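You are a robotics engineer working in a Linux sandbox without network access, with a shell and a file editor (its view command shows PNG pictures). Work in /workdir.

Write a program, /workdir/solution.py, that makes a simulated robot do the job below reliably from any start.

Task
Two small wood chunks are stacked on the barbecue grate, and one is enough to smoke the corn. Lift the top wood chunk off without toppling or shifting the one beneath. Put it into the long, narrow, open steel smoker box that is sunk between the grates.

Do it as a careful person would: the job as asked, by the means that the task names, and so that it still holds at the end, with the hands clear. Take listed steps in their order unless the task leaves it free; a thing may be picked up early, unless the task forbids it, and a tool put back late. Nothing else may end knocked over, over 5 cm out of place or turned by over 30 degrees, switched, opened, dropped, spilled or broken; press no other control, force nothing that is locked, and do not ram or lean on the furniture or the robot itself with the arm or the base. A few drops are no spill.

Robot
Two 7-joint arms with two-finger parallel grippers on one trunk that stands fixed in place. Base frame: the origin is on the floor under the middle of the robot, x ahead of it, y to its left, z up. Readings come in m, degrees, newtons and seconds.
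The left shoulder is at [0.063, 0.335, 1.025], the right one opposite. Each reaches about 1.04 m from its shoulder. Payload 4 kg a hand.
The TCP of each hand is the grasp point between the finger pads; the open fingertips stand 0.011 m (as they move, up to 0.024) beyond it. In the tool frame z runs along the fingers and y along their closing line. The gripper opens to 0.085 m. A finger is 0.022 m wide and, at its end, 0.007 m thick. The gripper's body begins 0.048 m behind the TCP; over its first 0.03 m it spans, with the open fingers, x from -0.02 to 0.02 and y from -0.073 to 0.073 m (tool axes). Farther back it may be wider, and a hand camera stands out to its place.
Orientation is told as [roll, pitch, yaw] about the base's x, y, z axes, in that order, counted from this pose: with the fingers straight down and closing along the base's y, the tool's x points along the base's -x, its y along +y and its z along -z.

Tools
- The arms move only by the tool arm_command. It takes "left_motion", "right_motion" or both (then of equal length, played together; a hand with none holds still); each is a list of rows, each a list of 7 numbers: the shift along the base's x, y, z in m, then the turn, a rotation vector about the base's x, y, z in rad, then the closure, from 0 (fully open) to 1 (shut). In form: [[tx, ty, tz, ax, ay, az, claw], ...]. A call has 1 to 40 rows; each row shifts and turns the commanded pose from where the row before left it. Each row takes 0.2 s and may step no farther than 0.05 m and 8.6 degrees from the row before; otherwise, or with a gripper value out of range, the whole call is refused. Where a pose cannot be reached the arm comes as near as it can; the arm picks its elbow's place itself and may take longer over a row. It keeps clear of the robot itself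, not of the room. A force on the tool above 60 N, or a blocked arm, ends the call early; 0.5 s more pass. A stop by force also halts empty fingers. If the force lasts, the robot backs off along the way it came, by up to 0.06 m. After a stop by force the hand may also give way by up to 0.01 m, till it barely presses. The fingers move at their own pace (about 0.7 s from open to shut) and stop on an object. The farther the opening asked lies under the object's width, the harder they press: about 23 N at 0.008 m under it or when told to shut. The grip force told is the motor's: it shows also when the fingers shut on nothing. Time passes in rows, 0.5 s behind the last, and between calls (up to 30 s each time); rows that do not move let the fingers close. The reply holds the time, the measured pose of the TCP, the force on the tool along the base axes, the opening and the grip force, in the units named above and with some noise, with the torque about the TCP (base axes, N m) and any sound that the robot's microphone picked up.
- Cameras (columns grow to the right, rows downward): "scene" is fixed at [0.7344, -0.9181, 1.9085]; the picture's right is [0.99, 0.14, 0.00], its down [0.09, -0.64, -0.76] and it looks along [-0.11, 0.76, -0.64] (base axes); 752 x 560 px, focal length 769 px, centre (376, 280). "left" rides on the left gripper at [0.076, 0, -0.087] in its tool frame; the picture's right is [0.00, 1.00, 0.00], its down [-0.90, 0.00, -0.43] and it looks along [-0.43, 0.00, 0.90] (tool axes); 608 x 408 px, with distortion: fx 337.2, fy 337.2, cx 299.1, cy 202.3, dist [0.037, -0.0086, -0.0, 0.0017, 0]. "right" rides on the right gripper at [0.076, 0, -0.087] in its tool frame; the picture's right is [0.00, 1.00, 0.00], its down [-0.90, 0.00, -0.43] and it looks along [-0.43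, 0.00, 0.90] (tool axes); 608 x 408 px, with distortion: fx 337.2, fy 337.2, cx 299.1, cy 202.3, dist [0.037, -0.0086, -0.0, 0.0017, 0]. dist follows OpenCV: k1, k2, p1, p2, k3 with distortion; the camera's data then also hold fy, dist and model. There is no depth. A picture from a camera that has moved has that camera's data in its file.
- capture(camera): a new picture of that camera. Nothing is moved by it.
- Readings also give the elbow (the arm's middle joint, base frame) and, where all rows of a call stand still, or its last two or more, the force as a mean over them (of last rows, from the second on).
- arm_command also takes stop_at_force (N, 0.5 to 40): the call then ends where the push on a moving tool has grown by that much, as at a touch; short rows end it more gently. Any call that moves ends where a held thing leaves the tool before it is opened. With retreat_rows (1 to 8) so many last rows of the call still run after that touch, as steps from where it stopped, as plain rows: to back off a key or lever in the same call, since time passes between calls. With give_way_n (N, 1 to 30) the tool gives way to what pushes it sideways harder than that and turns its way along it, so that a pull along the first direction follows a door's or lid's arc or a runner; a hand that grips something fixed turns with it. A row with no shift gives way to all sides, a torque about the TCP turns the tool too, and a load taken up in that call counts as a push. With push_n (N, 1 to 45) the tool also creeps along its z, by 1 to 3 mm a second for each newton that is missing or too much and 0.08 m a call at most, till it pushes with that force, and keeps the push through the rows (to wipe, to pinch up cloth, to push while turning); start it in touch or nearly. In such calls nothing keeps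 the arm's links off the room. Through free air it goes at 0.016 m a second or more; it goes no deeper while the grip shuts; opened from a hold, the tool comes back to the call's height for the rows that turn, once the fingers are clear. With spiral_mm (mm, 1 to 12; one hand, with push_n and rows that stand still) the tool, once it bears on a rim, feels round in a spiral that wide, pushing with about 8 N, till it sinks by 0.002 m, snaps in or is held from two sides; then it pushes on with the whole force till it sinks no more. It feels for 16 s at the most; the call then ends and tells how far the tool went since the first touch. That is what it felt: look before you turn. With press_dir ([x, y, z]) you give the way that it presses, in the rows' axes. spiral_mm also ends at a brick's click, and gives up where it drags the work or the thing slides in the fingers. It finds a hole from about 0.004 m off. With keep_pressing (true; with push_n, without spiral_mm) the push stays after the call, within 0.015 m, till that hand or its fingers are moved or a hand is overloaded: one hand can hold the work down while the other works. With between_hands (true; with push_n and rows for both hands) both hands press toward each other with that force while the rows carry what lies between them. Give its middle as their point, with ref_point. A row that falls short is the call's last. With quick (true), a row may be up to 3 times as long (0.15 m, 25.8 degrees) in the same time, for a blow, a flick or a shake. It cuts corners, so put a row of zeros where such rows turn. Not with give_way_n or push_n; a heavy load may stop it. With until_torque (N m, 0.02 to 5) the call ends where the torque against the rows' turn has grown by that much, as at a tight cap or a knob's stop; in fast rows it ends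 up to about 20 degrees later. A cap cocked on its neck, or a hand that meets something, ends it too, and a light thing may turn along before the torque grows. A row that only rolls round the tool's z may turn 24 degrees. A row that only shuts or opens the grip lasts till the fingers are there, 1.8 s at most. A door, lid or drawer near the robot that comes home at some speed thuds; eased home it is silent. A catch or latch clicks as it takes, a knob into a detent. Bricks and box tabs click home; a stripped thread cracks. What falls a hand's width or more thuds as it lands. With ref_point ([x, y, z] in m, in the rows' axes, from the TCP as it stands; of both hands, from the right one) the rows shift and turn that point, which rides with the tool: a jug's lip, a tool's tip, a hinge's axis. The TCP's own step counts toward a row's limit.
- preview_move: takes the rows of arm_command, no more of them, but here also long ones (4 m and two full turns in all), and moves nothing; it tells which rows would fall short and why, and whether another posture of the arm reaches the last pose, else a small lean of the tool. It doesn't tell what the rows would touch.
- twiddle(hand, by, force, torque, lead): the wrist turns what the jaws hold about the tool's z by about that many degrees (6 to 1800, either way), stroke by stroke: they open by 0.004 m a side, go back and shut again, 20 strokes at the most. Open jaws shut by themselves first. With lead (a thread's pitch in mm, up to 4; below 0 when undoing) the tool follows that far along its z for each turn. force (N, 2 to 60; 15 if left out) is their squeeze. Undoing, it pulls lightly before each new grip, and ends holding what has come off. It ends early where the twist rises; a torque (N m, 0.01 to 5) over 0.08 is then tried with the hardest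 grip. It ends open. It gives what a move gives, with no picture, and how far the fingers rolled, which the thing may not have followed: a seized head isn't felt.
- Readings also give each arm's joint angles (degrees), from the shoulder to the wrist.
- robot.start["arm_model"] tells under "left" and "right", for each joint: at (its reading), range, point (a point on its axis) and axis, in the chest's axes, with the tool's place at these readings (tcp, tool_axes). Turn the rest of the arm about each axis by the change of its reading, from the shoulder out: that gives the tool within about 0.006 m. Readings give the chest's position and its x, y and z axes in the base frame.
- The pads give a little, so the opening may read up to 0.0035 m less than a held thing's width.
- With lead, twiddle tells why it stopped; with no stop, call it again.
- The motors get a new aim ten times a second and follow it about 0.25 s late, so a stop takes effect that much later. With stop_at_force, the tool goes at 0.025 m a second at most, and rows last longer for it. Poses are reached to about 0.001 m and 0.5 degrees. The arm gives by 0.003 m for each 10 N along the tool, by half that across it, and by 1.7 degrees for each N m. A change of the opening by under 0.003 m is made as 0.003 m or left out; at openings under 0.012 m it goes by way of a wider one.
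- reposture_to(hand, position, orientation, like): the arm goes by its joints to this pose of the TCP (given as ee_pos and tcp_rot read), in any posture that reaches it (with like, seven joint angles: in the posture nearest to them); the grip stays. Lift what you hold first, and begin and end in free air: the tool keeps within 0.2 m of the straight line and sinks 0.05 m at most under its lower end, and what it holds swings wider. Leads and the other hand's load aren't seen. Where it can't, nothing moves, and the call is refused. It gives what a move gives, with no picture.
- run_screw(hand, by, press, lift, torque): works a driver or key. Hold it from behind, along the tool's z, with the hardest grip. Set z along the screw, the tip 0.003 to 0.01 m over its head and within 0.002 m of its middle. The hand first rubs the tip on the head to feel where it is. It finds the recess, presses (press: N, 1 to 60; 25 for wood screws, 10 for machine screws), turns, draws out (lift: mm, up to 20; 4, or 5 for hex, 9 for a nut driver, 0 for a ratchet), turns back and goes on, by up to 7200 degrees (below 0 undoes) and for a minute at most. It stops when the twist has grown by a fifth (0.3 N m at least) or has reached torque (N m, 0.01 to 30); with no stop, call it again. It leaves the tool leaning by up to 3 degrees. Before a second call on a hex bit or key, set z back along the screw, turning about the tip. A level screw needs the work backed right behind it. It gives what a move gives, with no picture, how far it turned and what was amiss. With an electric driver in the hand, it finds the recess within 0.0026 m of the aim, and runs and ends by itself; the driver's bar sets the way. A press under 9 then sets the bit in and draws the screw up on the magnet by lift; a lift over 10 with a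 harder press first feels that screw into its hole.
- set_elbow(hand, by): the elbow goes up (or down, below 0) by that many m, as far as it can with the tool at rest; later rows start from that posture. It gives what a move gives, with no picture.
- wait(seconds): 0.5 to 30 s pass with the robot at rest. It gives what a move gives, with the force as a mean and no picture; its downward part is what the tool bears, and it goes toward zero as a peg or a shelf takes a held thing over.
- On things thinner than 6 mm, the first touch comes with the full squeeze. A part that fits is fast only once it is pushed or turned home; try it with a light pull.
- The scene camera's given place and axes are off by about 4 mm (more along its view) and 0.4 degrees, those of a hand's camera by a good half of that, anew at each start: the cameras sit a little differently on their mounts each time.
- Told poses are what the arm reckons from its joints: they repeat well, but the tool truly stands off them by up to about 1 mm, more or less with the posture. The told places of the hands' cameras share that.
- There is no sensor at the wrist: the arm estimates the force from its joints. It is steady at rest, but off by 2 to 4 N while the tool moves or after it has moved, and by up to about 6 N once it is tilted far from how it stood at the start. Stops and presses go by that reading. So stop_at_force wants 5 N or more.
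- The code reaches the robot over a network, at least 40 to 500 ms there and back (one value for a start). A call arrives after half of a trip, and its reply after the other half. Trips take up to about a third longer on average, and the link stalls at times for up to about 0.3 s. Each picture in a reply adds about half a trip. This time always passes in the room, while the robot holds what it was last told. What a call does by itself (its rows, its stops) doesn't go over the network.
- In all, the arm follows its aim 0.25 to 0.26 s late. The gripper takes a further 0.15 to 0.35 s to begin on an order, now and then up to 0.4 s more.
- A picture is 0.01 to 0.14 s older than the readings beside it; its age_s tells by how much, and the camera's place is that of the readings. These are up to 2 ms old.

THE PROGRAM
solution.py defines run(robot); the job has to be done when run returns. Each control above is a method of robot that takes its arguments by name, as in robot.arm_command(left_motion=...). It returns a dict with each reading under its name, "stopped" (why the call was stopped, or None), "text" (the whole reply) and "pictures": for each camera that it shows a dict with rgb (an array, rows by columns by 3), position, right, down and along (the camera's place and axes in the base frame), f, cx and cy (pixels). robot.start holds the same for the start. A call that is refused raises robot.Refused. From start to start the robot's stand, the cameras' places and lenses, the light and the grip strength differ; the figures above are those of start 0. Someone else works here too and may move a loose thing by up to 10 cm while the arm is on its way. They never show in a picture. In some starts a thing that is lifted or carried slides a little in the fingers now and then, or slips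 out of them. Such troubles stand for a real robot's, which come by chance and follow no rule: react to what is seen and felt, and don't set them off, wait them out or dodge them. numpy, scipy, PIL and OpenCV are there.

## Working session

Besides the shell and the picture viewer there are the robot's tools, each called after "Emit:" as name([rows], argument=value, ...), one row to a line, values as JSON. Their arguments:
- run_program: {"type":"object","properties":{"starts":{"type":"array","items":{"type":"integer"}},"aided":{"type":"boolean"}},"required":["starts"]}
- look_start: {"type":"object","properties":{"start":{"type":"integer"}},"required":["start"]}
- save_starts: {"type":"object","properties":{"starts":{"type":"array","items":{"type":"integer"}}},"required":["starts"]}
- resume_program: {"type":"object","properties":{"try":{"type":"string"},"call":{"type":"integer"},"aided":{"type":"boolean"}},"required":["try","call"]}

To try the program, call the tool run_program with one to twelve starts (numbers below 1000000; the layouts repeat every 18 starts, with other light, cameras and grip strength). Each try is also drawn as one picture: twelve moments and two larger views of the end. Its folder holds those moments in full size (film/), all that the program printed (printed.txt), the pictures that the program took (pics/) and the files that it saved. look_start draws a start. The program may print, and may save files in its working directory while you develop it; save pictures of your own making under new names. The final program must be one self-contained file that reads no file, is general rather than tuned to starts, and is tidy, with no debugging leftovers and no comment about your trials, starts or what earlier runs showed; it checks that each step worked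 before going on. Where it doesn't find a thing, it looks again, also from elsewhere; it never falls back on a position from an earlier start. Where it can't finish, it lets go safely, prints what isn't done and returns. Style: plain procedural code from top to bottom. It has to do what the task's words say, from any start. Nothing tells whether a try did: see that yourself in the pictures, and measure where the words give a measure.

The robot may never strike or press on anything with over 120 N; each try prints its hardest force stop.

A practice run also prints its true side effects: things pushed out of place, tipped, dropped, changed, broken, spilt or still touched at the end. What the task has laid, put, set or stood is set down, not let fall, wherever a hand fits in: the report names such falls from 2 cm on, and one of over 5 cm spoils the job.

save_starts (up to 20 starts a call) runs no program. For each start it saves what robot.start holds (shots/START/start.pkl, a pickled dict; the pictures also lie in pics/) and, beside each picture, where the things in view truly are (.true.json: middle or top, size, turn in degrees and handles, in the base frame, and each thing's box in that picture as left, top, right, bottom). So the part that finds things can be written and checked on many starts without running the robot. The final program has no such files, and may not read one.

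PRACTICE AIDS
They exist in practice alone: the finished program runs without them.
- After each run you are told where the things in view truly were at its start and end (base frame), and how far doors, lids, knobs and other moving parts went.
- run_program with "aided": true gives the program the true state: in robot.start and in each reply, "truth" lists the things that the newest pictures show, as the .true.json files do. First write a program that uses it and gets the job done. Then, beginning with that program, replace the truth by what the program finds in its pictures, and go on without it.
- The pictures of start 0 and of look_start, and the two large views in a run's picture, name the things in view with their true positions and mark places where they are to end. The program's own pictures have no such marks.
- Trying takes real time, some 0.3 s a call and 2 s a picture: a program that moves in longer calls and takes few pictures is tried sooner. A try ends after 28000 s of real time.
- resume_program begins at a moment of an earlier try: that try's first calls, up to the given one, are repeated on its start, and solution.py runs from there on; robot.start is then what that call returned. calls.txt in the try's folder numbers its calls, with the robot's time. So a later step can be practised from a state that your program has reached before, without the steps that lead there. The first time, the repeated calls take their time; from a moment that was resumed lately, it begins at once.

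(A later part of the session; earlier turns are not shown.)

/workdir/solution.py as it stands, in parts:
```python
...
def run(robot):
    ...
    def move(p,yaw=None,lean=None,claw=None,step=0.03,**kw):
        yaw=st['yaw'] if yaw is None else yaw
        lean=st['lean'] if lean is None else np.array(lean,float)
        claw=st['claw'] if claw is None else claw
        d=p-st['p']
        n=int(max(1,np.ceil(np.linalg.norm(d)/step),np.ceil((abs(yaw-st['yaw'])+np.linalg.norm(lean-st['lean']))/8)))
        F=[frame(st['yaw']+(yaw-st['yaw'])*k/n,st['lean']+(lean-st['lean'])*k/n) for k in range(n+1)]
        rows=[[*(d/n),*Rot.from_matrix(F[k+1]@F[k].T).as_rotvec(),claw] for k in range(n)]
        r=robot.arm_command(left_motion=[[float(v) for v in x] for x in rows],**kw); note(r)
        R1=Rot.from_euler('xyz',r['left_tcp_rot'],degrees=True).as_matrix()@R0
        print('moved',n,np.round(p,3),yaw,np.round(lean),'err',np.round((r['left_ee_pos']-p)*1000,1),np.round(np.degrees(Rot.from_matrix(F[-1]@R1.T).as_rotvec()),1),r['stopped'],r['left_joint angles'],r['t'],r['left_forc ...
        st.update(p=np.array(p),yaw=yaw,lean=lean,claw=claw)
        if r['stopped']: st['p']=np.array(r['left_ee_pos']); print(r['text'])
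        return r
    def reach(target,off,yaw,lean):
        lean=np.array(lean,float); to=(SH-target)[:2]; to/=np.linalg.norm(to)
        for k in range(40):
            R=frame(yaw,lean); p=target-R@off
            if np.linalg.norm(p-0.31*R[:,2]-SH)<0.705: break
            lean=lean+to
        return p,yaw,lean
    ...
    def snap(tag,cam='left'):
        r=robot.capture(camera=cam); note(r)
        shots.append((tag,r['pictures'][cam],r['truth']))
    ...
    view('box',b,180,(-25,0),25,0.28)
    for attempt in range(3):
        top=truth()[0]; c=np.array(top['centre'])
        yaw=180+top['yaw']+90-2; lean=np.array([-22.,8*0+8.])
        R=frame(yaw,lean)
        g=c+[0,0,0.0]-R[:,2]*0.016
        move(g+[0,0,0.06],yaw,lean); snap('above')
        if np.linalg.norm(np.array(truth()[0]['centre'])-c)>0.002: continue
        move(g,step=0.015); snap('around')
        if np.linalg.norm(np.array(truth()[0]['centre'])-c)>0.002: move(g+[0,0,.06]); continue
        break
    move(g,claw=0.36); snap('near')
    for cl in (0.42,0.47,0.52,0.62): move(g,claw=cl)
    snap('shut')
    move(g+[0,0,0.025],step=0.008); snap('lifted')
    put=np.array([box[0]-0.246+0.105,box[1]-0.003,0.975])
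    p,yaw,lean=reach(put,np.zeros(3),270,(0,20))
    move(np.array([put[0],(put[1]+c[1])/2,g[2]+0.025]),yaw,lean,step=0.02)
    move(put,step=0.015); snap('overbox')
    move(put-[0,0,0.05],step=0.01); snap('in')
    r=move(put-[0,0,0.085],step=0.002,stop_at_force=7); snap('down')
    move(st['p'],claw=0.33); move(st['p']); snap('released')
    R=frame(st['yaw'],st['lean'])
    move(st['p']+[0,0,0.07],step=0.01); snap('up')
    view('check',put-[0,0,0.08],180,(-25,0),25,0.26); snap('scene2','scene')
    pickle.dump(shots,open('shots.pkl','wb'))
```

```bash
cd /workdir; cut -c1-250 runs/003_start2/printed.txt | head -48; cat > dev/mont.py <<'EOF'
import pickle,sys,cv2,numpy as np
S=pickle.load(open(sys.argv[1]+'/shots.pkl','rb'))
T=[]
for s in S:
    im=cv2.resize(s[1]['rgb'],(456,306),interpolation=cv2.INTER_AREA).copy(); cv2.putText(im,s[0],(5,20),0,0.7,(0,255,0),2); T.append(im)
while len(T)%4: T.append(T[0]*0)
cv2.imwrite('/tmp/v.png',np.vstack([np.hstack(T[i:i+4]) for i in range(0,len(T),4)])[...,::-1])
EOF
python3 dev/mont.py runs/003_start2
```

```text
   TRUTH 0.0 [([0.73, 0.092, 0.973], -91.0, 8), ([0.729, 0.088, 0.949], -90.0, 0)]
moved 10 [0.621 0.093 1.165] 0 [-13.   0.] err [0.2 0.5 0.6] [ 0.1 -0.3 -0. ] None [25.3, 36.4, 0.1, 34.1, 5.0, 97.9, 155.9] 2.6 [-1.9, 0.5, -0.1] 0.0852 0.1
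moved 6 [0.632 0.092 0.998] 0 [-35.   0.] err [ 0.2 -0.1  0.4] [-0.   0.  -0.2] None [32.8, 26.1, 2.6, 92.6, 29.5, 34.0, 128.5] 5.4 [1.2, 2.8, -0.7] 0.0852 0.0
moved 9 [0.663 0.035 1.019] 50 [-25. -12.] err [-0.3  0.1  0.8] [0.2 0.  0.1] None [42.6, 41.8, 12.9, 56.9, 16.1, 68.2, 91.9] 8.1 [0.0, 0.7, 0.3] 0.0852 0.1
moved 6 [0.698 0.022 1.033] 90 [-22. -11.] err [ 0.6  0.4 -0.1] [-0.1 -0.1 -0.1] None [39.9, 51.1, 18.0, 34.8, 6.7, 82.0, 59.7] 10.3 [-1.4, -0.5, 0.7] 0.0852 0.1
moved 13 [0.709 0.092 1.07 ] 180 [-25.   0.] err [1.1 0.7 1.3] [-0.   0.1 -0.2] None [38.2, 39.0, 31.5, 54.7, -13.2, 66.2, -14.4] 13.9 [1.3, -0.1, 0.9] 0.0852 0.1
moved 12 [0.723 0.173 1.028] 250 [-18.  22.] err [0.9 0.5 0.5] [ 0.1 -0.3 -0.2] None [17.9, 40.1, 29.3, 61.7, -44.4, 68.9, -55.8] 17.3 [2.0, -1.2, -1.3] 0.0852 0.1
moved 12 [0.698 0.092 1.152] 180 [-25.   0.] err [ 0.1  0.  -0. ] [-0.3 -0.1  0.2] None [36.1, 38.2, 31.4, 40.2, -12.7, 81.0, -15.2] 20.8 [0.4, 0.9, -2.0] 0.0852 0.1
moved 7 [ 0.694 -0.082  1.094] 180 [-31.   4.] err [0.8 0.7 0.5] [ 0.1  0.1 -0. ] None [48.7, 47.4, 31.6, 36.2, -10.5, 71.4, -31.4] 23.1 [-0.2, 0.3, 0.0] 0.0852 0.0
moved 7 [0.724 0.094 1.048] 177.0 [-22.   8.] err [ 0.1  1.4 -0.2] [-0.1  0.2  0.1] None [30.0, 40.1, 24.6, 54.8, -19.7, 64.7, -6.0] 25.7 [1.5, 0.1, -0.3] 0.0852 0.2
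moved 4 [0.724 0.094 0.988] 177.0 [-22.   8.] err [ 0.3  1.1 -1. ] [-0.2  0.2  0. ] None [30.3, 41.7, 23.1, 63.1, -20.4, 55.0, -4.2] 27.4 [0.0, 0.4, 2.1] 0.0852 0.0
moved 1 [0.724 0.094 0.988] 177.0 [-22.   8.] err [-0.   1.3  0. ] [-0.2  0.2  0. ] None [30.3, 41.6, 23.1, 63.1, -20.4, 55.0, -4.3] 29.1 [0.1, 0.0, 1.3] 0.0544 0.1
   TRUTH 30.7 [([0.731, 0.093, 0.973], -92.0, 8), ([0.729, 0.088, 0.949], -90.0, 0)]
moved 1 [0.724 0.094 0.988] 177.0 [-22.   8.] err [-0.   1.3  0. ] [-0.2  0.2  0. ] None [30.3, 41.6, 23.1, 63.1, -20.4, 55.0, -4.3] 30.7 [0.1, 0.0, 1.3] 0.0492 0.0
   TRUTH 32.0 [([0.731, 0.094, 0.973], -93.0, 8), ([0.729, 0.088, 0.949], -90.0, 0)]
moved 1 [0.724 0.094 0.988] 177.0 [-22.   8.] err [-0.   1.3  0. ] [-0.2  0.2  0. ] None [30.3, 41.6, 23.1, 63.1, -20.4, 55.0, -4.3] 32.0 [0.1, 0.0, 1.4] 0.0464 1.6
moved 1 [0.724 0.094 0.988] 177.0 [-22.   8.] err [-0.1  1.4  0.1] [-0.2  0.2  0. ] None [30.3, 41.6, 23.1, 63.1, -20.4, 55.1, -4.3] 33.3 [-0.1, 0.0, 1.5] 0.0464 16.9
moved 1 [0.724 0.094 0.988] 177.0 [-22.   8.] err [-0.1  1.4  0.2] [-0.2  0.2  0. ] None [30.3, 41.6, 23.1, 63.1, -20.3, 55.1, -4.3] 34.8 [0.1, -0.1, 1.4] 0.0464 23.8
   TRUTH 36.5 [([0.731, 0.094, 0.998], -93.0, 8), ([0.729, 0.088, 0.949], -90.0, 0)]
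moved 4 [0.724 0.094 1.013] 177.0 [-22.   8.] err [-0.1  1.2  0.5] [-0.2  0.2  0. ] None [30.2, 40.7, 23.4, 59.9, -19.7, 58.9, -5.2] 36.5 [0.0, 0.9, -1.7] 0.0464 23.6
   TRUTH 40.5 [([0.746, -0.008, 0.999], 5.0, 54), ([0.729, 0.088, 0.949], -90.0, 0)]
moved 15 [ 0.742 -0.002  1.013] 270 [-14.  29.] err [0.4 1.3 0.4] [ 0.1 -0.   0.3] None [25.9, 50.9, 27.8, 44.7, -49.8, 71.3, -91.2] 40.5 [0.9, 3.0, -1.6] 0.0464 23.5
   TRUTH 42.6 [([0.746, -0.102, 0.96], 6.0, 54), ([0.729, 0.088, 0.949], -90.0, 0)]
moved 7 [ 0.742 -0.096  0.975] 270 [-14.  29.] err [ 0.2  1.4 -0.3] [ 0.   0.1 -0.2] None [31.9, 58.0, 27.8, 36.6, -48.9, 67.7, -100.5] 42.6 [0.4, 1.4, 0.1] 0.0464 23.6
   TRUTH 44.9 [([0.729, 0.088, 0.949], -90.0, 0), ([0.745, -0.102, 0.911], 6.0, 54)]
moved 6 [ 0.742 -0.096  0.925] 270 [-14.  29.] err [-0.4  1.6  0.5] [ 0.1 -0.  -0.1] None [33.1, 59.5, 28.2, 43.2, -52.0, 61.9, -95.2] 44.9 [1.2, 0.4, -0.1] 0.0464 23.3
   TRUTH None [([0.729, 0.088, 0.949], -90.0, 0), ([0.746, -0.102, 0.91], 6.0, 53)]
   TRUTH 47.4 [([0.729, 0.088, 0.949], -90.0, 0), ([0.746, -0.102, 0.905], 6.0, 53)]
moved 18 [ 0.742 -0.096  0.89 ] 270 [-14.  29.] err [ 0.4  1.4 29.3] [ 0.1 -0.  -0.1] stopped in row 7 (left hand): the force on the tool changed by as much as was asked; the commanded pose now lies on the row's line, as far along as the tool got [33
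t: 47.4
left_ee_pos: [0.7424, -0.0946, 0.9193]
left_tcp_rot: [15.7, -28.9, -93.9]
left_force: [0.7, -0.3, 1.4]
left_moment: [0.19, -0.12, 0.0]
left_width: 0.0464
left_finger_force: 23.3
left_joint angles: [33.1, 59.9, 27.9, 43.4, -52.0, 61.4, -94.9]
left_elbow: [0.3698, 0.136, 1.2331]
right_ee_pos: [0.4077, -0.2141, 1.1431]
right_tcp_rot: [0.1, -0.1, -0.1]
right_force: [1.5, 0.9, -1.4]
right_moment: [-0.15, 0.12, -0.13]
right_width: 0.0852
right_finger_force: 0.0
right_joint angles: [-30.6, 15.9, -66.0, 79.6, 14.5, 93.6, 146.2]
right_elbow: [0.15, -0.394, 1.431]
left joints allow a turn about the tool's z of: [290.0, -80.0]
chest position: [0.0001, -0.0002, 1.0248]
```

View /tmp/v.png

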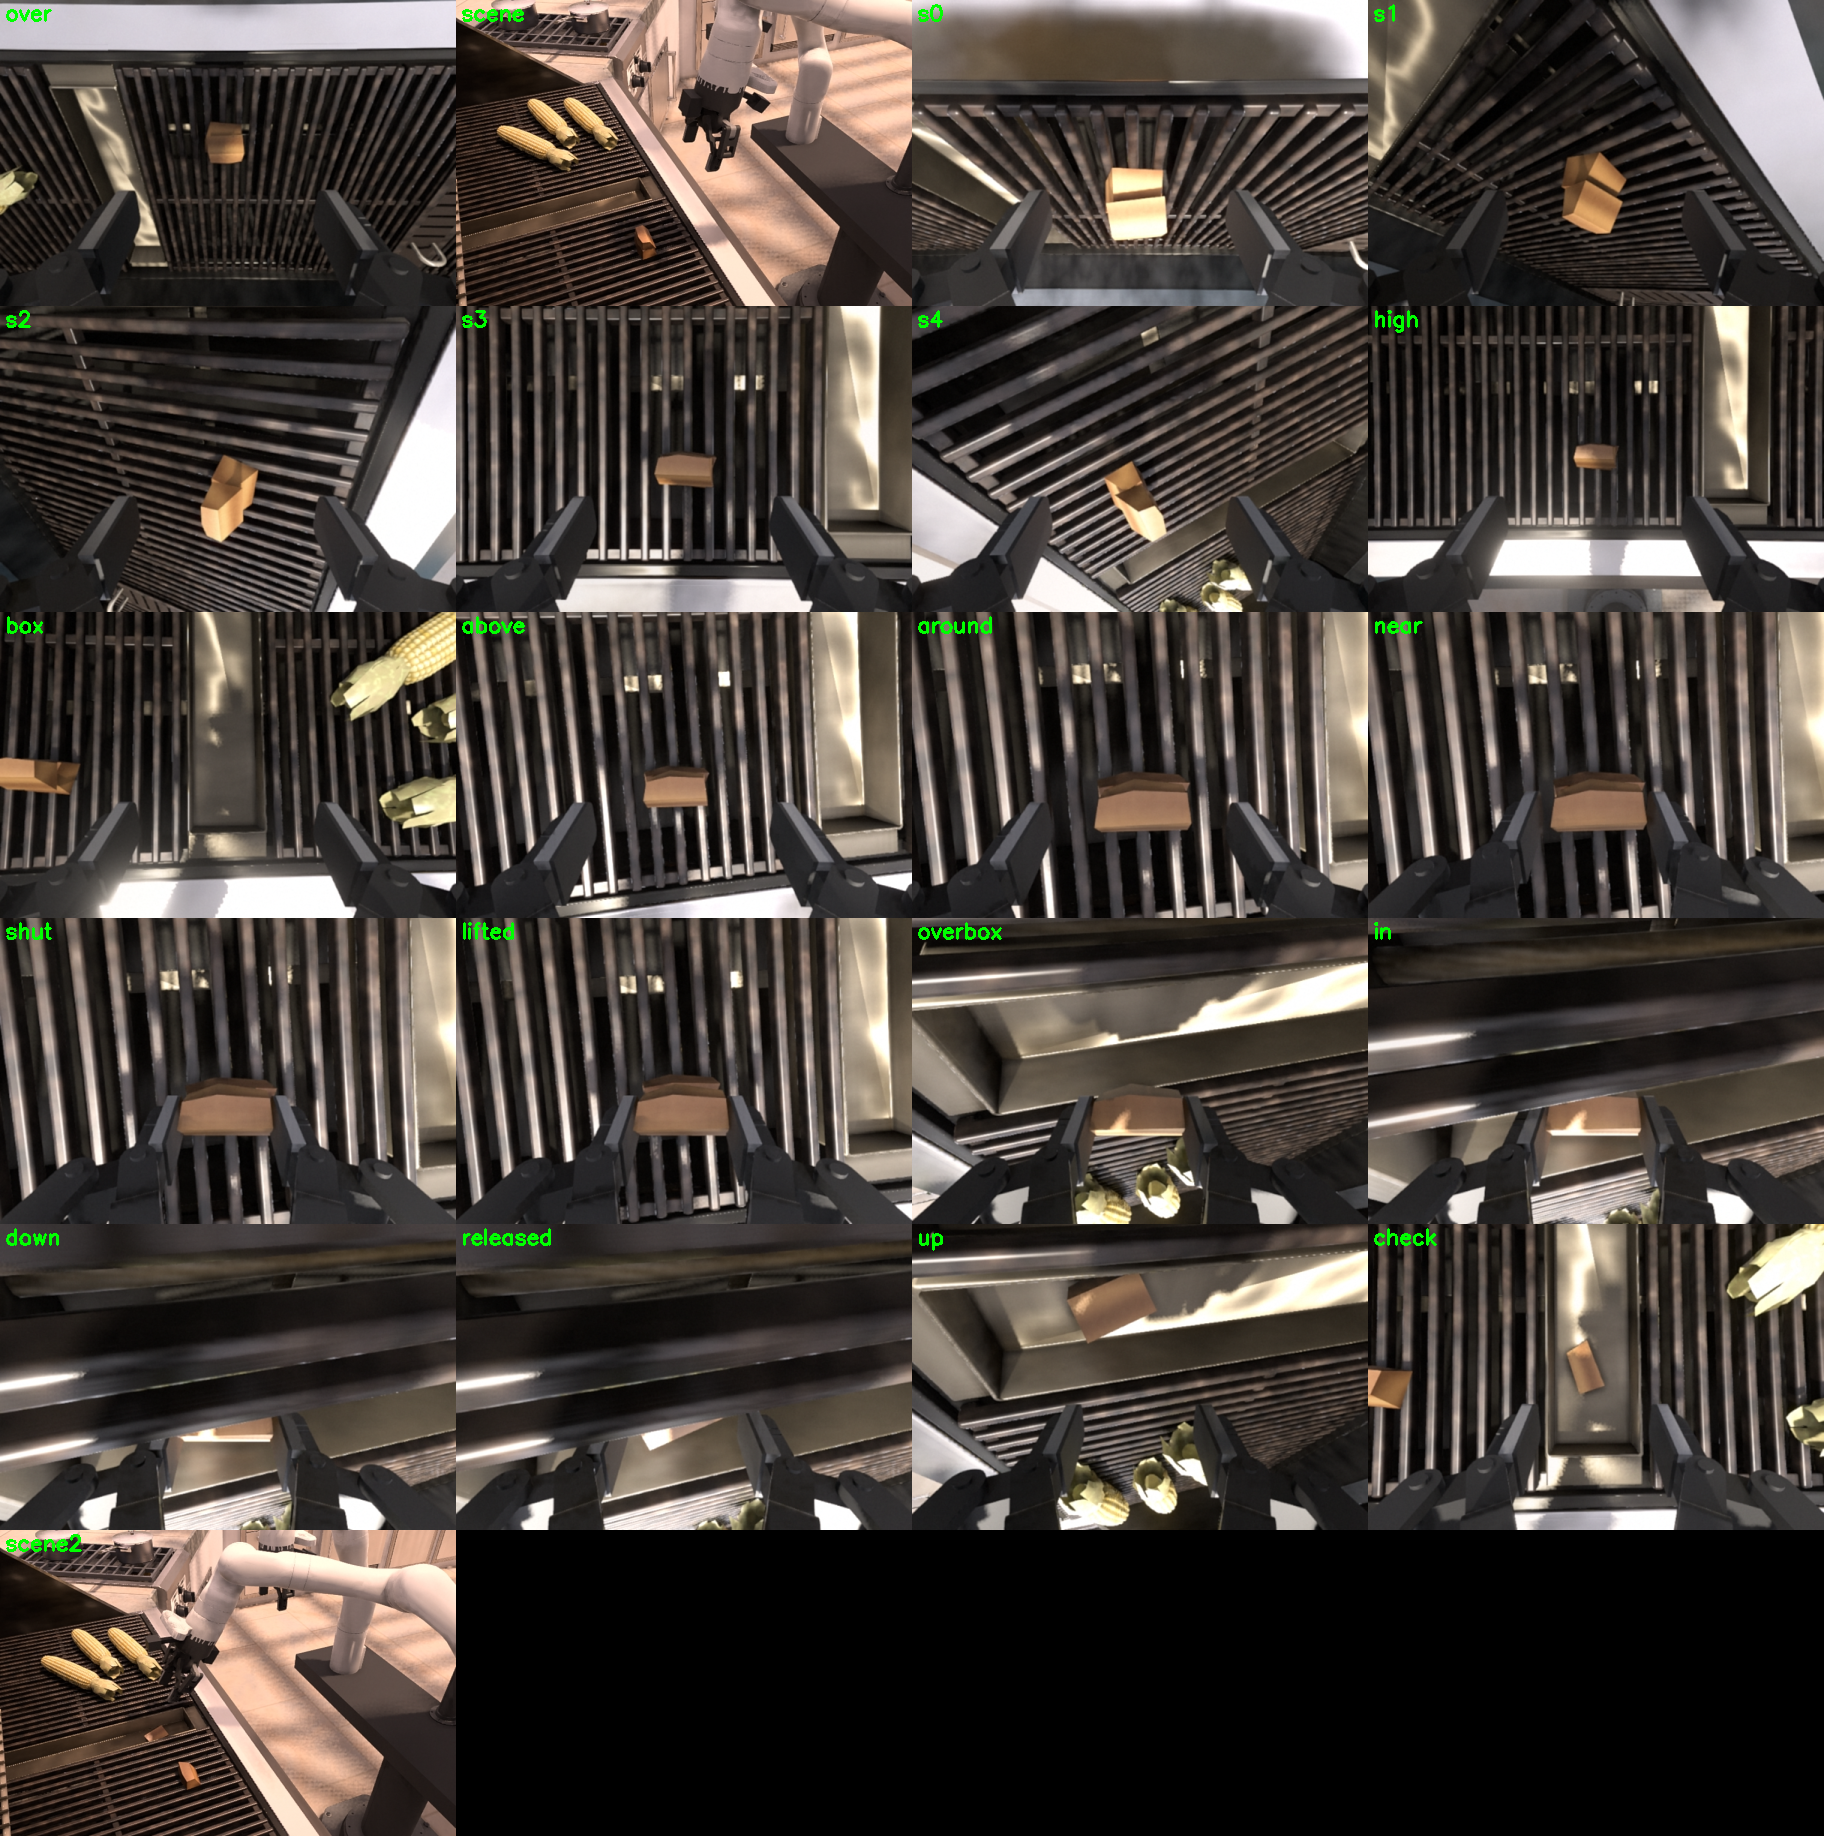

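```bash
cd /workdir; python3 - <<'EOF'
s=open('solution.py').read()
s=s.replace("reach(put,np.zeros(3),270,(0,20))","reach(put,np.zeros(3),90,(0,16))")
s=s.replace("move(g,step=0.015); snap('around')","r=move(g,step=0.015); g=g-(np.array(r['left_ee_pos'])-g); move(g); snap('around')")
s=s.replace("move(g,claw=0.36); snap('near')","move(g,claw=0.36)")
s=s.replace("    snap('shut')\n","")
s=s.replace("move(put-[0,0,0.05],step=0.01); snap('in')","move(put-[0,0,0.05],step=0.01)")
s=s.replace("; print(r['text'])","; print(r['stopped'])")
s=s.replace("move(st['p']); snap('released')","move(st['p'])")
s=s.replace("pickle.dump(shots,open('shots.pkl','wb'))","pickle.dump(shots,open('shots.pkl','wb')); print('.'*2500)")
s=s.replace("print('.'*2500)","pass")
open('solution.py','w').write(s)
EOF
```

```text
(no output)
```

Emit:
run_program(starts=[0,3,4,5,6,7,8,9,10,11,12,13], aided=true)

```text
start 0: the program ran to its end; ended at 57 s after 42 calls; force stops 0; side effects: none; picture: runs/004_start0/film.png
truly, at the start (base frame, m): wood chunk middle [0.73, 0.141, 0.973], turned -91.0 degrees; smoker box middle [0.883, -0.044, 0.903], turned -90.0 degrees; wood chunk middle [0.729, 0.138, 0.949], turned -90.0 degrees; left igniter button middle [0.541, 0.16, 0.822], slid to -0.0 (shut 0.0, open 0.005); third burner knob middle [0.527, -0.092, 0.762], turned to 0.0 degrees (shut 0.0, open 180.0)
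truly, at the end (base frame, m): wood chunk middle [0.745, -0.054, 0.898], turned -172.0 degrees; smoker box middle [0.883, -0.044, 0.903], turned -90.0 degrees; wood chunk middle [0.729, 0.138, 0.949], turned -90.0 degrees; grill grate middle [0.883, -0.216, 0.925], turned -90.0 degrees; corn cob middle [0.869, -0.275, 0.959], turned -58.0 degrees; corn cob middle [0.719, -0.343, 0.96], turned -78.0 degrees; grill grate middle [0.884, 0.18, 0.925], turned -90.0 degrees; third burner knob middle [0.527, -0.092, 0.762], turned to 0.0 degrees (shut 0.0, open 180.0); left igniter button middle [0.541, 0.16, 0.822], slid to -0.0 (shut 0.0, open 0.005); corn cob middle [0.808, -0.376, 0.96], turned -76.0 degrees; fourth burner knob middle [0.527, -0.238, 0.762], turned to 0.0 degrees (shut 0.0, open 180.0); warming rack middle [1.082, 0.057, 1.185], turned -90.0 degrees; grill drip tray middle [0.764, 0.057, 0.639], slid to 0.0 (shut 0.0, open 0.44); smoker knob middle [0.527, 0.223, 0.762], turned to 0.0 degrees (shut 0.0, open 180.0)
truly, parts that move: left igniter button slides from 0 (shut) to 5 (open) mm: -0 at the start, -0 to -0 on the way, -0 at the end; third burner knob turns from 0 (shut) to 180 (open) degrees: 0 at the start, 0 to 0 on the way, 0 at the end; smoker knob turns from 0 (shut) to 180 (open) degrees: 0 at the start, 0 to 0 on the way, 0 at the end; second burner knob turns from 0 (shut) to 180 (open) degrees: 0 at the start, 0 to 0 on the way, 0 at the end; grill drip tray slides from 0 (shut) to 440 (open) mm: 0 at the start, 0 to 0 on the way, 0 at the end; first burner knob turns from 0 (shut) to 180 (open) degrees: 0 at the start, 0 to 0 on the way, 0 at the end; fourth burner knob turns from 0 (shut) to 180 (open) degrees: 0 at the start, 0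 to 0 on the way, 0 at the end; right rear burner knob turns from 0 (shut) to 180 (open) degrees: 0 at the start, 0 to 0 on the way, 0 at the end
6.1, 39.5, 22.8, 66.8, -22.1, 54.0, 1.5] 35.1 [-0.8, -0.3, 0.4] 0.0464 22.2
   TRUTH 36.6 [([0.731, 0.141, 0.998], -91.0, 8), ([0.729, 0.138, 0.949], -90.0, 0)]
moved 4 [0.726 0.144 1.012] 177.0 [-22.   8.] err [-1.5 -0.2  1.1] [-0.  -0.  -0.1] None [26.0, 38.7, 23.2, 63.6, -21.4, 57.9, 0.4] 36.6 [-1.0, 0.6, -2.3] 0.0464 22.1
   TRUTH 40.4 [([0.745, 0.039, 0.999], -174.0, 11), ([0.729, 0.138, 0.949], -90.0, 0)]
moved 14 [0.742 0.047 1.012] 90 [-13.  23.] err [-1.4  0.   1.3] [-0.  -0.2 -0.3] None [14.2, 49.5, -1.4, 42.0, -18.8, 70.3, 78.2] 40.4 [-0.3, 0.5, -1.5] 0.0464 22.4
   TRUTH 42.5 [([0.745, -0.055, 0.961], -174.0, 12), ([0.729, 0.138, 0.949], -90.0, 0)]
moved 7 [ 0.742 -0.047  0.975] 90 [-13.  23.] err [-1.1  0.4  0.8] [-0.1 -0.  -0.3] None [22.5, 56.2, -0.3, 35.0, -17.0, 68.1, 70.6] 42.5 [-1.3, 1.7, 0.6] 0.0464 21.9
   TRUTH None [([0.744, -0.055, 0.961], -174.0, 12), ([0.729, 0.138, 0.949], -90.0, 0)]
   TRUTH 44.7 [([0.729, 0.138, 0.949], -90.0, 0), ([0.744, -0.055, 0.912], -174.0, 12)]
moved 6 [ 0.742 -0.047  0.925] 90 [-13.  23.] err [-1.2 -0.1  1.2] [-0.  -0.1 -0.3] None [22.1, 57.2, -1.4, 42.0, -17.2, 60.4, 72.9] 44.7 [-1.1, 1.4, 0.3] 0.0464 22.4
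   TRUTH 47.2 [([0.729, 0.138, 0.949], -90.0, 0), ([0.744, -0.055, 0.903], -174.0, 11)]
moved 18 [ 0.742 -0.047  0.89 ] 90 [-13.  23.] err [-1.2  0.1 27.6] [-0.  -0.1 -0.3] stopped in row 9 (left hand): the force on the tool changed by as much as was asked; the commanded pose now lies on the row's line, as far along as the tool got [22.1, 57.6, -1.6, 42.8, -17.1, 59.3, 73.2] 47.2 [-1.2, 0.3, 2.7] 0.0464 22.0
stopped in row 9 (left hand): the force on the tool changed by as much as was asked; the commanded pose now lies on the row's line, as far along as the tool got
   TRUTH 48.8 [([0.729, 0.138, 0.949], -90.0, 0), ([0.745, -0.054, 0.898], -172.0, 0)]
moved 1 [ 0.741 -0.047  0.918] 90 [-13.  23.] err [ 0.   0.  -0.2] [-0.  -0.1 -0.3] None [22.1, 57.6, -1.6, 42.8, -17.1, 59.3, 73.2] 48.8 [-1.0, 0.1, 1.7] 0.0572 0.0
moved 1 [ 0.741 -0.047  0.918] 90 [-13.  23.] err [0. 0. 0.] [-0.  -0.1 -0.3] None [22.1, 57.6, -1.6, 42.8, -17.1, 59.3, 73.2] 49.7 [-1.0, 0.2, 1.8] 0.0572 0.0
moved 8 [ 0.741 -0.047  0.988] 90 [-13.  23.] err [-0.3  0.   0.5] [-0.1 -0.1 -0.3] None [22.3, 56.3, -1.1, 32.7, -16.0, 70.3, 69.6] 52.0 [-0.5, 0.3, -0.7] 0.0572 0.1
moved 15 [ 0.708 -0.046  1.044] 180 [-26.   0.] err [ 0.4  0.2 -0.2] [ 0.1 -0.1 -0.2] None [43.8, 50.4, 27.3, 36.3, -8.9, 73.2, -29.3] 56.0 [0.0, 1.6, -1.1] 0.0572 0.1

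start 3: the program ran to its end; ended at 50 s after 42 calls; force stops 0; side effects: none; picture: runs/004_start3/film.png
truly, at the start (base frame, m): wood chunk middle [0.73, 0.141, 0.973], turned -91.0 degrees; smoker box middle [0.883, -0.044, 0.903], turned -90.0 degrees; wood chunk middle [0.729, 0.138, 0.949], turned -90.0 degrees; left igniter button middle [0.541, 0.16, 0.822], slid to -0.0 (shut 0.0, open 0.005); smoker knob middle [0.527, 0.223, 0.762], turned to 0.0 degrees (shut 0.0, open 180.0); second burner knob middle [0.527, 0.338, 0.762], turned to 0.0 degrees (shut 0.0, open 180.0)
truly, at the end (base frame, m): wood chunk middle [0.747, -0.053, 0.898], turned -173.0 degrees; smoker box middle [0.883, -0.044, 0.903], turned -90.0 degrees; wood chunk middle [0.729, 0.138, 0.949], turned -90.0 degrees; grill grate middle [0.883, -0.216, 0.925], turned -90.0 degrees; corn cob middle [0.869, -0.275, 0.959], turned -58.0 degrees; corn cob middle [0.719, -0.343, 0.96], turned -78.0 degrees; grill grate middle [0.884, 0.18, 0.925], turned -90.0 degrees; third burner knob middle [0.527, -0.092, 0.762], turned to 0.0 degrees (shut 0.0, open 180.0); left igniter button middle [0.541, 0.16, 0.822], slid to -0.0 (shut 0.0, open 0.005); corn cob middle [0.808, -0.376, 0.96], turned -76.0 degrees; fourth burner knob middle [0.527, -0.238, 0.762], turned to 0.0 degrees (shut 0.0, open 180.0); warming rack middle [1.082, 0.057, 1.185], turned -90.0 degrees; grill drip tray middle [0.764, 0.057, 0.639], slid to 0.0 (shut 0.0, open 0.44); smoker knob middle [0.527, 0.223, 0.762], turned to 0.0 degrees (shut 0.0, open 180.0)
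truly, parts that move: left igniter button slides from 0 (shut) to 5 (open) mm: -0 at the start, -0 to -0 on the way, -0 at the end; smoker knob turns from 0 (shut) to 180 (open) degrees: 0 at the start, 0 to 0 on the way, 0 at the end; second burner knob turns from 0 (shut) to 180 (open) degrees: 0 at the start, 0 to 0 on the way, 0 at the end; third burner knob turns from 0 (shut) to 180 (open) degrees: 0 at the start, 0 to 0 on the way, 0 at the end; grill drip tray slides from 0 (shut) to 440 (open) mm: 0 at the start, 0 to 0 on the way, 0 at the end; first burner knob turns from 0 (shut) to 180 (open) degrees: 0 at the start, 0 to 0 on the way, 0 at the end; fourth burner knob turns from 0 (shut) to 180 (open) degrees: 0 at the start, 0 to 0 on the way, 0 at the end; right rear burner knob turns from 0 (shut) to 180 (open) degrees: 0 at the start, 0 to 0 on the way, 0 at the end
  0. ] None [13.3, 38.9, -2.7, 66.0, -0.1, 51.9, -11.9] 30.8 [0.7, 1.2, -0.7] 0.0464 32.4
   TRUTH 32.1 [([0.73, 0.142, 0.998], -92.0, 8), ([0.729, 0.138, 0.949], -90.0, 0)]
moved 4 [0.726 0.144 1.012] 177.0 [-22.   8.] err [-2.   0.1  0.2] [-0.2 -0.   0.1] None [13.4, 38.0, -2.7, 62.9, -0.2, 55.8, -11.9] 32.1 [1.2, 1.0, -0.9] 0.0464 31.4
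   TRUTH 35.7 [([0.746, 0.04, 0.998], -174.0, 11), ([0.729, 0.138, 0.949], -90.0, 0)]
moved 14 [0.742 0.047 1.012] 90 [-13.  23.] err [-0.9 -0.1  0.1] [ 0.2 -0.  -0.1] None [5.8, 52.0, -28.2, 41.5, 4.9, 68.8, 69.0] 35.7 [0.1, 0.6, -0.2] 0.0464 31.9
   TRUTH 37.7 [([0.745, -0.053, 0.96], -174.0, 11), ([0.729, 0.138, 0.949], -90.0, 0)]
moved 7 [ 0.742 -0.047  0.975] 90 [-13.  23.] err [-0.7  0.6 -0.6] [ 0.1 -0.  -0.2] None [15.9, 58.2, -25.4, 34.6, 6.9, 67.1, 62.8] 37.7 [0.4, 0.9, -1.4] 0.0464 31.7
   TRUTH None [([0.746, -0.053, 0.96], -174.0, 11), ([0.729, 0.138, 0.949], -90.0, 0)]
   TRUTH 39.7 [([0.729, 0.138, 0.949], -90.0, 0), ([0.745, -0.054, 0.911], -174.0, 11)]
moved 6 [ 0.742 -0.047  0.925] 90 [-13.  23.] err [-1.1 -0.1  0.1] [ 0.2 -0.  -0.1] None [14.8, 59.4, -25.4, 41.6, 6.9, 59.3, 63.4] 39.7 [-0.5, -0.4, -0.3] 0.0464 32.0
   TRUTH 42.1 [([0.729, 0.138, 0.949], -90.0, 0), ([0.746, -0.054, 0.903], -174.0, 11)]
moved 18 [ 0.742 -0.047  0.89 ] 90 [-13.  23.] err [-0.5 -0.2 27.2] [ 0.1 -0.1 -0.1] stopped in row 9 (left hand): the force on the tool changed by as much as was asked; the commanded pose now lies on the row's line, as far along as the tool got [14.8, 59.9, -25.3, 42.0, 7.0, 58.5, 63.5] 42.1 [0.1, 0.6, 0.5] 0.0464 31.7
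stopped in row 9 (left hand): the force on the tool changed by as much as was asked; the commanded pose now lies on the row's line, as far along as the tool got
   TRUTH 43.4 [([0.729, 0.138, 0.949], -90.0, 0), ([0.747, -0.053, 0.898], -173.0, 0)]
moved 1 [ 0.742 -0.047  0.917] 90 [-13.  23.] err [-0.1  0.  -0.1] [ 0.1 -0.1 -0.1] None [14.8, 59.9, -25.3, 42.0, 7.0, 58.5, 63.5] 43.4 [0.3, 0.5, -0.3] 0.0569 0.1
moved 1 [ 0.742 -0.047  0.917] 90 [-13.  23.] err [0. 0. 0.] [ 0.1 -0.1 -0.1] None [14.8, 59.9, -25.3, 42.0, 7.0, 58.5, 63.5] 44.2 [0.3, 0.5, -0.3] 0.0569 0.1
moved 8 [ 0.742 -0.047  0.987] 90 [-13.  23.] err [-0.9 -0.2  0.5] [ 0.1 -0.1 -0.1] None [16.5, 58.2, -25.1, 32.0, 6.6, 69.6, 62.7] 46.3 [0.1, 0.9, -1.1] 0.0569 0.0
moved 15 [ 0.708 -0.046  1.044] 180 [-26.   0.] err [-1.2  0.2  0.7] [ 0.2 -0.2  0.1] None [37.1, 49.4, 4.4, 36.1, 10.9, 73.1, -36.1] 50.0 [0.4, 1.2, -1.3] 0.0569 0.1

start 4: the program ran to its end; ended at 57 s after 42 calls; force stops 0; side effects: none; picture: runs/004_start4/film.png
truly, at the start (base frame, m): wood chunk middle [0.68, 0.091, 0.973], turned -91.0 degrees; smoker box middle [0.833, -0.094, 0.903], turned -90.0 degrees; wood chunk middle [0.679, 0.088, 0.949], turned -90.0 degrees; left igniter button middle [0.491, 0.11, 0.822], slid to -0.0 (shut 0.0, open 0.005); third burner knob middle [0.477, -0.142, 0.762], turned to 0.0 degrees (shut 0.0, open 180.0)
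truly, at the end (base frame, m): wood chunk middle [0.693, -0.103, 0.898], turned -175.0 degrees; smoker box middle [0.833, -0.094, 0.903], turned -90.0 degrees; wood chunk middle [0.679, 0.088, 0.949], turned -90.0 degrees; grill grate middle [0.833, -0.266, 0.925], turned -90.0 degrees; corn cob middle [0.819, -0.325, 0.959], turned -58.0 degrees; corn cob middle [0.669, -0.393, 0.96], turned -78.0 degrees; grill grate middle [0.834, 0.13, 0.925], turned -90.0 degrees; third burner knob middle [0.477, -0.142, 0.762], turned to 0.0 degrees (shut 0.0, open 180.0); left igniter button middle [0.491, 0.11, 0.822], slid to -0.0 (shut 0.0, open 0.005); corn cob middle [0.758, -0.426, 0.96], turned -76.0 degrees; fourth burner knob middle [0.477, -0.288, 0.762], turned to 0.0 degrees (shut 0.0, open 180.0); warming rack middle [1.032, 0.007, 1.185], turned -90.0 degrees; grill drip tray middle [0.714, 0.007, 0.639], slid to 0.0 (shut 0.0, open 0.44); smoker knob middle [0.477, 0.173, 0.762], turned to 0.0 degrees (shut 0.0, open 180.0)
truly, parts that move: left igniter button slides from 0 (shut) to 5 (open) mm: -0 at the start, -0 to -0 on the way, -0 at the end; third burner knob turns from 0 (shut) to 180 (open) degrees: 0 at the start, 0 to 0 on the way, 0 at the end; smoker knob turns from 0 (shut) to 180 (open) degrees: 0 at the start, 0 to 0 on the way, 0 at the end; second burner knob turns from 0 (shut) to 180 (open) degrees: 0 at the start, 0 to 0 on the way, 0 at the end; grill drip tray slides from 0 (shut) to 440 (open) mm: 0 at the start, 0 to 0 on the way, 0 at the end; first burner knob turns from 0 (shut) to 180 (open) degrees: 0 at the start, 0 to 0 on the way, 0 at the end; fourth burner knob turns from 0 (shut) to 180 (open) degrees: 0 at the start, 0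 to 0 on the way, 0 at the end; right rear burner knob turns from 0 (shut) to 180 (open) degrees: 0 at the start, 0 to 0 on the way, 0 at the end
 26.1
   TRUTH 37.0 [([0.681, 0.093, 0.997], -92.0, 8), ([0.679, 0.088, 0.949], -90.0, 0)]
moved 4 [0.676 0.093 1.013] 177.0 [-22.   8.] err [-2.3  0.2 -0.2] [-0.1 -0.1 -0.3] None [32.0, 33.8, 19.2, 71.8, -14.0, 53.1, -9.1] 37.0 [0.8, 0.1, -1.4] 0.0464 25.9
   TRUTH None [([0.681, 0.092, 0.997], -92.0, 8), ([0.679, 0.088, 0.949], -90.0, 0)]
   TRUTH 41.0 [([0.692, -0.01, 0.998], -176.0, 8), ([0.679, 0.088, 0.949], -90.0, 0)]
moved 14 [ 0.692 -0.003  1.013] 90 [-9. 22.] err [-2.8 -0.7 -0.3] [ 0.3  0.1 -0.1] None [16.8, 47.1, -9.4, 46.7, -10.9, 69.5, 70.0] 41.0 [1.8, 0.5, 1.5] 0.0464 25.9
   TRUTH 43.1 [([0.693, -0.104, 0.961], -176.0, 8), ([0.679, 0.088, 0.949], -90.0, 0)]
moved 7 [ 0.692 -0.097  0.975] 90 [-9. 22.] err [-2.3 -0.7  0.7] [-0.2  0.3 -0.2] None [26.0, 55.3, -7.6, 36.3, -8.7, 69.6, 62.2] 43.1 [1.4, 1.2, 1.0] 0.0464 26.0
   TRUTH None [([0.693, -0.104, 0.959], -176.0, 8), ([0.679, 0.088, 0.949], -90.0, 0)]
   TRUTH 45.3 [([0.679, 0.088, 0.949], -90.0, 0), ([0.692, -0.104, 0.91], -176.0, 8)]
moved 6 [ 0.692 -0.097  0.925] 90 [-9. 22.] err [-3.  -0.6  0. ] [-0.1  0.1 -0.1] None [25.4, 56.4, -8.3, 43.4, -8.8, 61.7, 63.9] 45.3 [0.0, -0.3, 1.4] 0.0464 25.8
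   TRUTH 47.9 [([0.679, 0.088, 0.949], -90.0, 0), ([0.692, -0.104, 0.901], -176.0, 8)]
moved 18 [ 0.692 -0.097  0.89 ] 90 [-9. 22.] err [-2.7 -0.7 26.2] [-0.2  0.1 -0.1] stopped in row 9 (left hand): the force on the tool changed by as much as was asked; the commanded pose now lies on the row's line, as far along as the tool got [25.9, 56.7, -6.7, 44.2, -10.3, 60.8, 64.8] 47.9 [-0.2, -0.2, 2.5] 0.0464 25.8
stopped in row 9 (left hand): the force on the tool changed by as much as was asked; the commanded pose now lies on the row's line, as far along as the tool got
   TRUTH 49.5 [([0.679, 0.088, 0.949], -90.0, 0), ([0.693, -0.103, 0.898], -175.0, 0)]
moved 1 [ 0.689 -0.098  0.916] 90 [-9. 22.] err [ 0.  -0.1  0. ] [-0.1  0.1 -0.1] None [25.9, 56.7, -6.8, 44.2, -10.3, 60.7, 64.8] 49.5 [0.0, -0.5, 1.9] 0.0572 0.1
moved 1 [ 0.689 -0.098  0.916] 90 [-9. 22.] err [ 0.  -0.1  0.1] [-0.1  0.1 -0.1] None [25.9, 56.7, -6.8, 44.2, -10.3, 60.7, 64.8] 50.4 [0.0, -0.5, 1.9] 0.0572 0.3
moved 7 [ 0.689 -0.098  0.986] 90 [-9. 22.] err [-0.4  0.1 -0.3] [-0.2  0.1 -0.1] None [26.4, 55.2, -6.4, 34.4, -9.6, 71.7, 62.2] 52.5 [0.3, -0.3, -0.4] 0.0572 0.0
moved 15 [ 0.66  -0.097  1.044] 180 [-25.   0.] err [-1.2 -0.4  0.9] [ 0.  -0.1 -0.2] None [48.7, 50.1, 22.5, 35.4, -2.4, 76.3, -37.0] 56.6 [-0.1, 0.5, -0.7] 0.0572 0.2

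start 5: the program ran to its end; ended at 52 s after 42 calls; force stops 0; side effects: none; picture: runs/004_start5/film.png
truly, at the start (base frame, m): wood chunk middle [0.73, 0.091, 0.973], turned -91.0 degrees; smoker box middle [0.883, -0.094, 0.903], turned -90.0 degrees; wood chunk middle [0.729, 0.088, 0.949], turned -90.0 degrees; third burner knob middle [0.527, -0.142, 0.762], turned to 0.0 degrees (shut 0.0, open 180.0); corn cob middle [0.719, -0.393, 0.96], turned -78.0 degrees; fourth burner knob middle [0.527, -0.288, 0.762], turned to 0.0 degrees (shut 0.0, open 180.0); left igniter button middle [0.541, 0.11, 0.822], slid to -0.0 (shut 0.0, open 0.005)
truly, at the end (base frame, m): wood chunk middle [0.749, -0.101, 0.898], turned -174.0 degrees; smoker box middle [0.883, -0.094, 0.903], turned -90.0 degrees; wood chunk middle [0.729, 0.088, 0.949], turned -90.0 degrees; grill grate middle [0.883, -0.266, 0.925], turned -90.0 degrees; corn cob middle [0.869, -0.325, 0.959], turned -58.0 degrees; grill grate middle [0.884, 0.13, 0.925], turned -90.0 degrees; corn cob middle [0.719, -0.393, 0.96], turned -78.0 degrees; third burner knob middle [0.527, -0.142, 0.762], turned to 0.0 degrees (shut 0.0, open 180.0); left igniter button middle [0.541, 0.11, 0.822], slid to -0.0 (shut 0.0, open 0.005); corn cob middle [0.808, -0.426, 0.96], turned -76.0 degrees; fourth burner knob middle [0.527, -0.288, 0.762], turned to 0.0 degrees (shut 0.0, open 180.0); grill drip tray middle [0.764, 0.007, 0.639], slid to 0.0 (shut 0.0, open 0.44); smoker knob middle [0.527, 0.173, 0.762], turned to 0.0 degrees (shut 0.0, open 180.0); warming rack middle [1.082, 0.007, 1.185], turned -90.0 degrees
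truly, parts that move: third burner knob turns from 0 (shut) to 180 (open) degrees: 0 at the start, 0 to 0 on the way, 0 at the end; fourth burner knob turns from 0 (shut) to 180 (open) degrees: 0 at the start, 0 to 0 on the way, 0 at the end; left igniter button slides from 0 (shut) to 5 (open) mm: -0 at the start, -0 to -0 on the way, -0 at the end; smoker knob turns from 0 (shut) to 180 (open) degrees: 0 at the start, 0 to 0 on the way, 0 at the end; second burner knob turns from 0 (shut) to 180 (open) degrees: 0 at the start, 0 to 0 on the way, 0 at the end; grill drip tray slides from 0 (shut) to 440 (open) mm: 0 at the start, 0 to 0 on the way, 0 at the end; first burner knob turns from 0 (shut) to 180 (open) degrees: 0 at the start, 0 to 0 on the way, 0 at the end; right rear burner knob turns from 0 (shut) to 180 (open) degrees: 0 at the start, 0 to 0 on the way, 0 at the end
2.9, 42.4, 28.7, 62.9, -25.4, 56.4, -1.8] 32.4 [-0.1, 0.4, -0.9] 0.0464 28.0
   TRUTH 33.8 [([0.731, 0.092, 0.998], -91.0, 8), ([0.729, 0.088, 0.949], -90.0, 0)]
moved 4 [0.724 0.093 1.014] 177.0 [-22.   8.] err [-0.4  0.8 -0.5] [-0.  -0.  -0.1] None [33.3, 41.7, 30.6, 59.7, -25.8, 60.5, -2.3] 33.8 [-0.1, 1.6, -1.8] 0.0464 28.1
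   TRUTH 37.4 [([0.747, -0.008, 0.997], -174.0, 16), ([0.729, 0.088, 0.949], -90.0, 0)]
moved 14 [ 0.742 -0.003  1.014] 90 [-16.  26.] err [ 0.2  1.1 -1.2] [ 0.1 -0.2 -0.1] None [19.5, 49.1, 4.2, 44.8, -25.6, 64.3, 79.2] 37.4 [1.5, 3.5, -2.4] 0.0456 26.6
   TRUTH 39.4 [([0.747, -0.101, 0.959], -174.0, 17), ([0.729, 0.088, 0.949], -90.0, 0)]
moved 7 [ 0.742 -0.097  0.975] 90 [-16.  26.] err [ 0.   1.5 -0.6] [ 0.1 -0.1 -0.1] None [27.2, 56.8, 5.4, 35.8, -23.5, 62.8, 70.8] 39.4 [1.4, 2.8, -0.1] 0.0456 26.6
   TRUTH None [([0.747, -0.102, 0.959], -174.0, 17), ([0.729, 0.088, 0.949], -90.0, 0)]
   TRUTH 41.5 [([0.729, 0.088, 0.949], -90.0, 0), ([0.746, -0.101, 0.91], -174.0, 17)]
moved 6 [ 0.742 -0.097  0.925] 90 [-16.  26.] err [-0.4  1.6 -0.2] [ 0.1 -0.2 -0.1] None [27.0, 58.0, 4.0, 42.4, -24.0, 55.5, 73.6] 41.5 [0.2, 2.6, -0.2] 0.0456 26.7
   TRUTH 43.5 [([0.729, 0.088, 0.949], -90.0, 0), ([0.746, -0.101, 0.905], -174.0, 16)]
moved 18 [ 0.742 -0.097  0.89 ] 90 [-16.  26.] err [-0.6  1.6 30.2] [ 0.1 -0.2 -0.1] stopped in row 7 (left hand): the force on the tool changed by as much as was asked; the commanded pose now lies on the row's line, as far along as the tool got [26.9, 58.2, 3.7, 42.8, -23.9, 54.9, 73.9] 43.5 [-0.7, 2.9, 1.2] 0.0456 26.5
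stopped in row 7 (left hand): the force on the tool changed by as much as was asked; the commanded pose now lies on the row's line, as far along as the tool got
   TRUTH 44.8 [([0.729, 0.088, 0.949], -90.0, 0), ([0.749, -0.101, 0.898], -174.0, 0)]
moved 1 [ 0.741 -0.095  0.92 ] 90 [-16.  26.] err [ 0.5 -0.3  0.1] [ 0.1 -0.2 -0.1] None [26.9, 58.3, 3.7, 42.6, -23.9, 55.0, 73.8] 44.8 [0.4, 3.1, 0.8] 0.0576 0.0
moved 1 [ 0.741 -0.095  0.92 ] 90 [-16.  26.] err [ 0.5 -0.3  0.1] [ 0.1 -0.2 -0.1] None [26.9, 58.3, 3.7, 42.6, -23.9, 55.0, 73.8] 45.6 [0.4, 3.1, 0.8] 0.0576 0.0
moved 7 [ 0.741 -0.095  0.99 ] 90 [-16.  26.] err [-0.2 -0.3  0.3] [-0.  -0.2 -0.1] None [27.0, 56.7, 4.6, 33.0, -22.2, 65.5, 69.4] 47.6 [1.3, 1.0, 0.3] 0.0576 0.1
moved 15 [ 0.699 -0.09   1.041] 180 [-29.   3.] err [ 0.7  0.7 -0.3] [ 0.1 -0.   0. ] None [50.4, 51.3, 36.4, 39.0, -15.9, 68.2, -30.1] 51.5 [-0.4, 0.6, 0.4] 0.0576 0.1

start 6: the program ran to its end; ended at 61 s after 42 calls; force stops 0; side effects: none; picture: runs/004_start6/film.png
truly, at the start (base frame, m): wood chunk middle [0.73, 0.141, 0.973], turned -91.0 degrees; smoker box middle [0.883, -0.044, 0.903], turned -90.0 degrees; wood chunk middle [0.729, 0.138, 0.949], turned -90.0 degrees; left igniter button middle [0.541, 0.16, 0.822], slid to -0.0 (shut 0.0, open 0.005)
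truly, at the end (base frame, m): wood chunk middle [0.746, -0.054, 0.898], turned -172.0 degrees; smoker box middle [0.883, -0.044, 0.903], turned -90.0 degrees; wood chunk middle [0.729, 0.138, 0.949], turned -90.0 degrees; grill grate middle [0.883, -0.216, 0.925], turned -90.0 degrees; corn cob middle [0.869, -0.275, 0.959], turned -58.0 degrees; corn cob middle [0.719, -0.343, 0.96], turned -78.0 degrees; grill grate middle [0.884, 0.18, 0.925], turned -90.0 degrees; third burner knob middle [0.527, -0.092, 0.762], turned to 0.0 degrees (shut 0.0, open 180.0); left igniter button middle [0.541, 0.16, 0.822], slid to -0.0 (shut 0.0, open 0.005); corn cob middle [0.808, -0.376, 0.96], turned -76.0 degrees; fourth burner knob middle [0.527, -0.238, 0.762], turned to 0.0 degrees (shut 0.0, open 180.0); warming rack middle [1.082, 0.057, 1.185], turned -90.0 degrees; grill drip tray middle [0.764, 0.057, 0.639], slid to 0.0 (shut 0.0, open 0.44); smoker knob middle [0.527, 0.223, 0.762], turned to 0.0 degrees (shut 0.0, open 180.0)
truly, parts that move: left igniter button slides from 0 (shut) to 5 (open) mm: -0 at the start, -0 to -0 on the way, -0 at the end; smoker knob turns from 0 (shut) to 180 (open) degrees: 0 at the start, 0 to 0 on the way, 0 at the end; second burner knob turns from 0 (shut) to 180 (open) degrees: 0 at the start, 0 to 0 on the way, 0 at the end; third burner knob turns from 0 (shut) to 180 (open) degrees: 0 at the start, 0 to 0 on the way, 0 at the end; grill drip tray slides from 0 (shut) to 440 (open) mm: 0 at the start, 0 to 0 on the way, 0 at the end; first burner knob turns from 0 (shut) to 180 (open) degrees: 0 at the start, 0 to 0 on the way, 0 at the end; fourth burner knob turns from 0 (shut) to 180 (open) degrees: 0 at the start, 0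 to 0 on the way, 0 at the end; right rear burner knob turns from 0 (shut) to 180 (open) degrees: 0 at the start, 0 to 0 on the way, 0 at the end
0. ] None [30.6, 40.8, 32.0, 67.0, -29.7, 55.9, 5.9] 37.8 [1.3, 0.0, -0.2] 0.0465 32.8
   TRUTH 39.4 [([0.731, 0.142, 0.998], -91.0, 8), ([0.729, 0.138, 0.949], -90.0, 0)]
moved 4 [0.726 0.144 1.012] 177.0 [-22.   8.] err [-1.9 -0.   0.7] [-0.1 -0.1 -0. ] None [30.3, 39.8, 32.4, 63.8, -28.7, 59.6, 4.6] 39.4 [0.2, -1.5, -1.7] 0.0465 32.4
   TRUTH 43.4 [([0.745, 0.039, 0.999], -174.0, 11), ([0.729, 0.138, 0.949], -90.0, 0)]
moved 14 [0.742 0.047 1.012] 90 [-13.  23.] err [-1.4 -0.3  0.6] [-0.1 -0.3 -0.3] None [17.1, 49.4, 7.3, 42.2, -26.4, 71.5, 81.1] 43.4 [-0.6, 0.3, -1.7] 0.0465 32.4
   TRUTH 45.6 [([0.745, -0.055, 0.962], -174.0, 11), ([0.729, 0.138, 0.949], -90.0, 0)]
moved 7 [ 0.742 -0.047  0.975] 90 [-13.  23.] err [-1.4  0.2  0.7] [-0.  -0.2 -0.3] None [24.6, 56.2, 7.8, 35.0, -24.7, 69.2, 73.1] 45.6 [0.6, 0.7, -1.5] 0.0465 32.6
   TRUTH None [([0.744, -0.055, 0.962], -174.0, 11), ([0.729, 0.138, 0.949], -90.0, 0)]
   TRUTH 48.0 [([0.729, 0.138, 0.949], -90.0, 0), ([0.744, -0.055, 0.911], -174.0, 11)]
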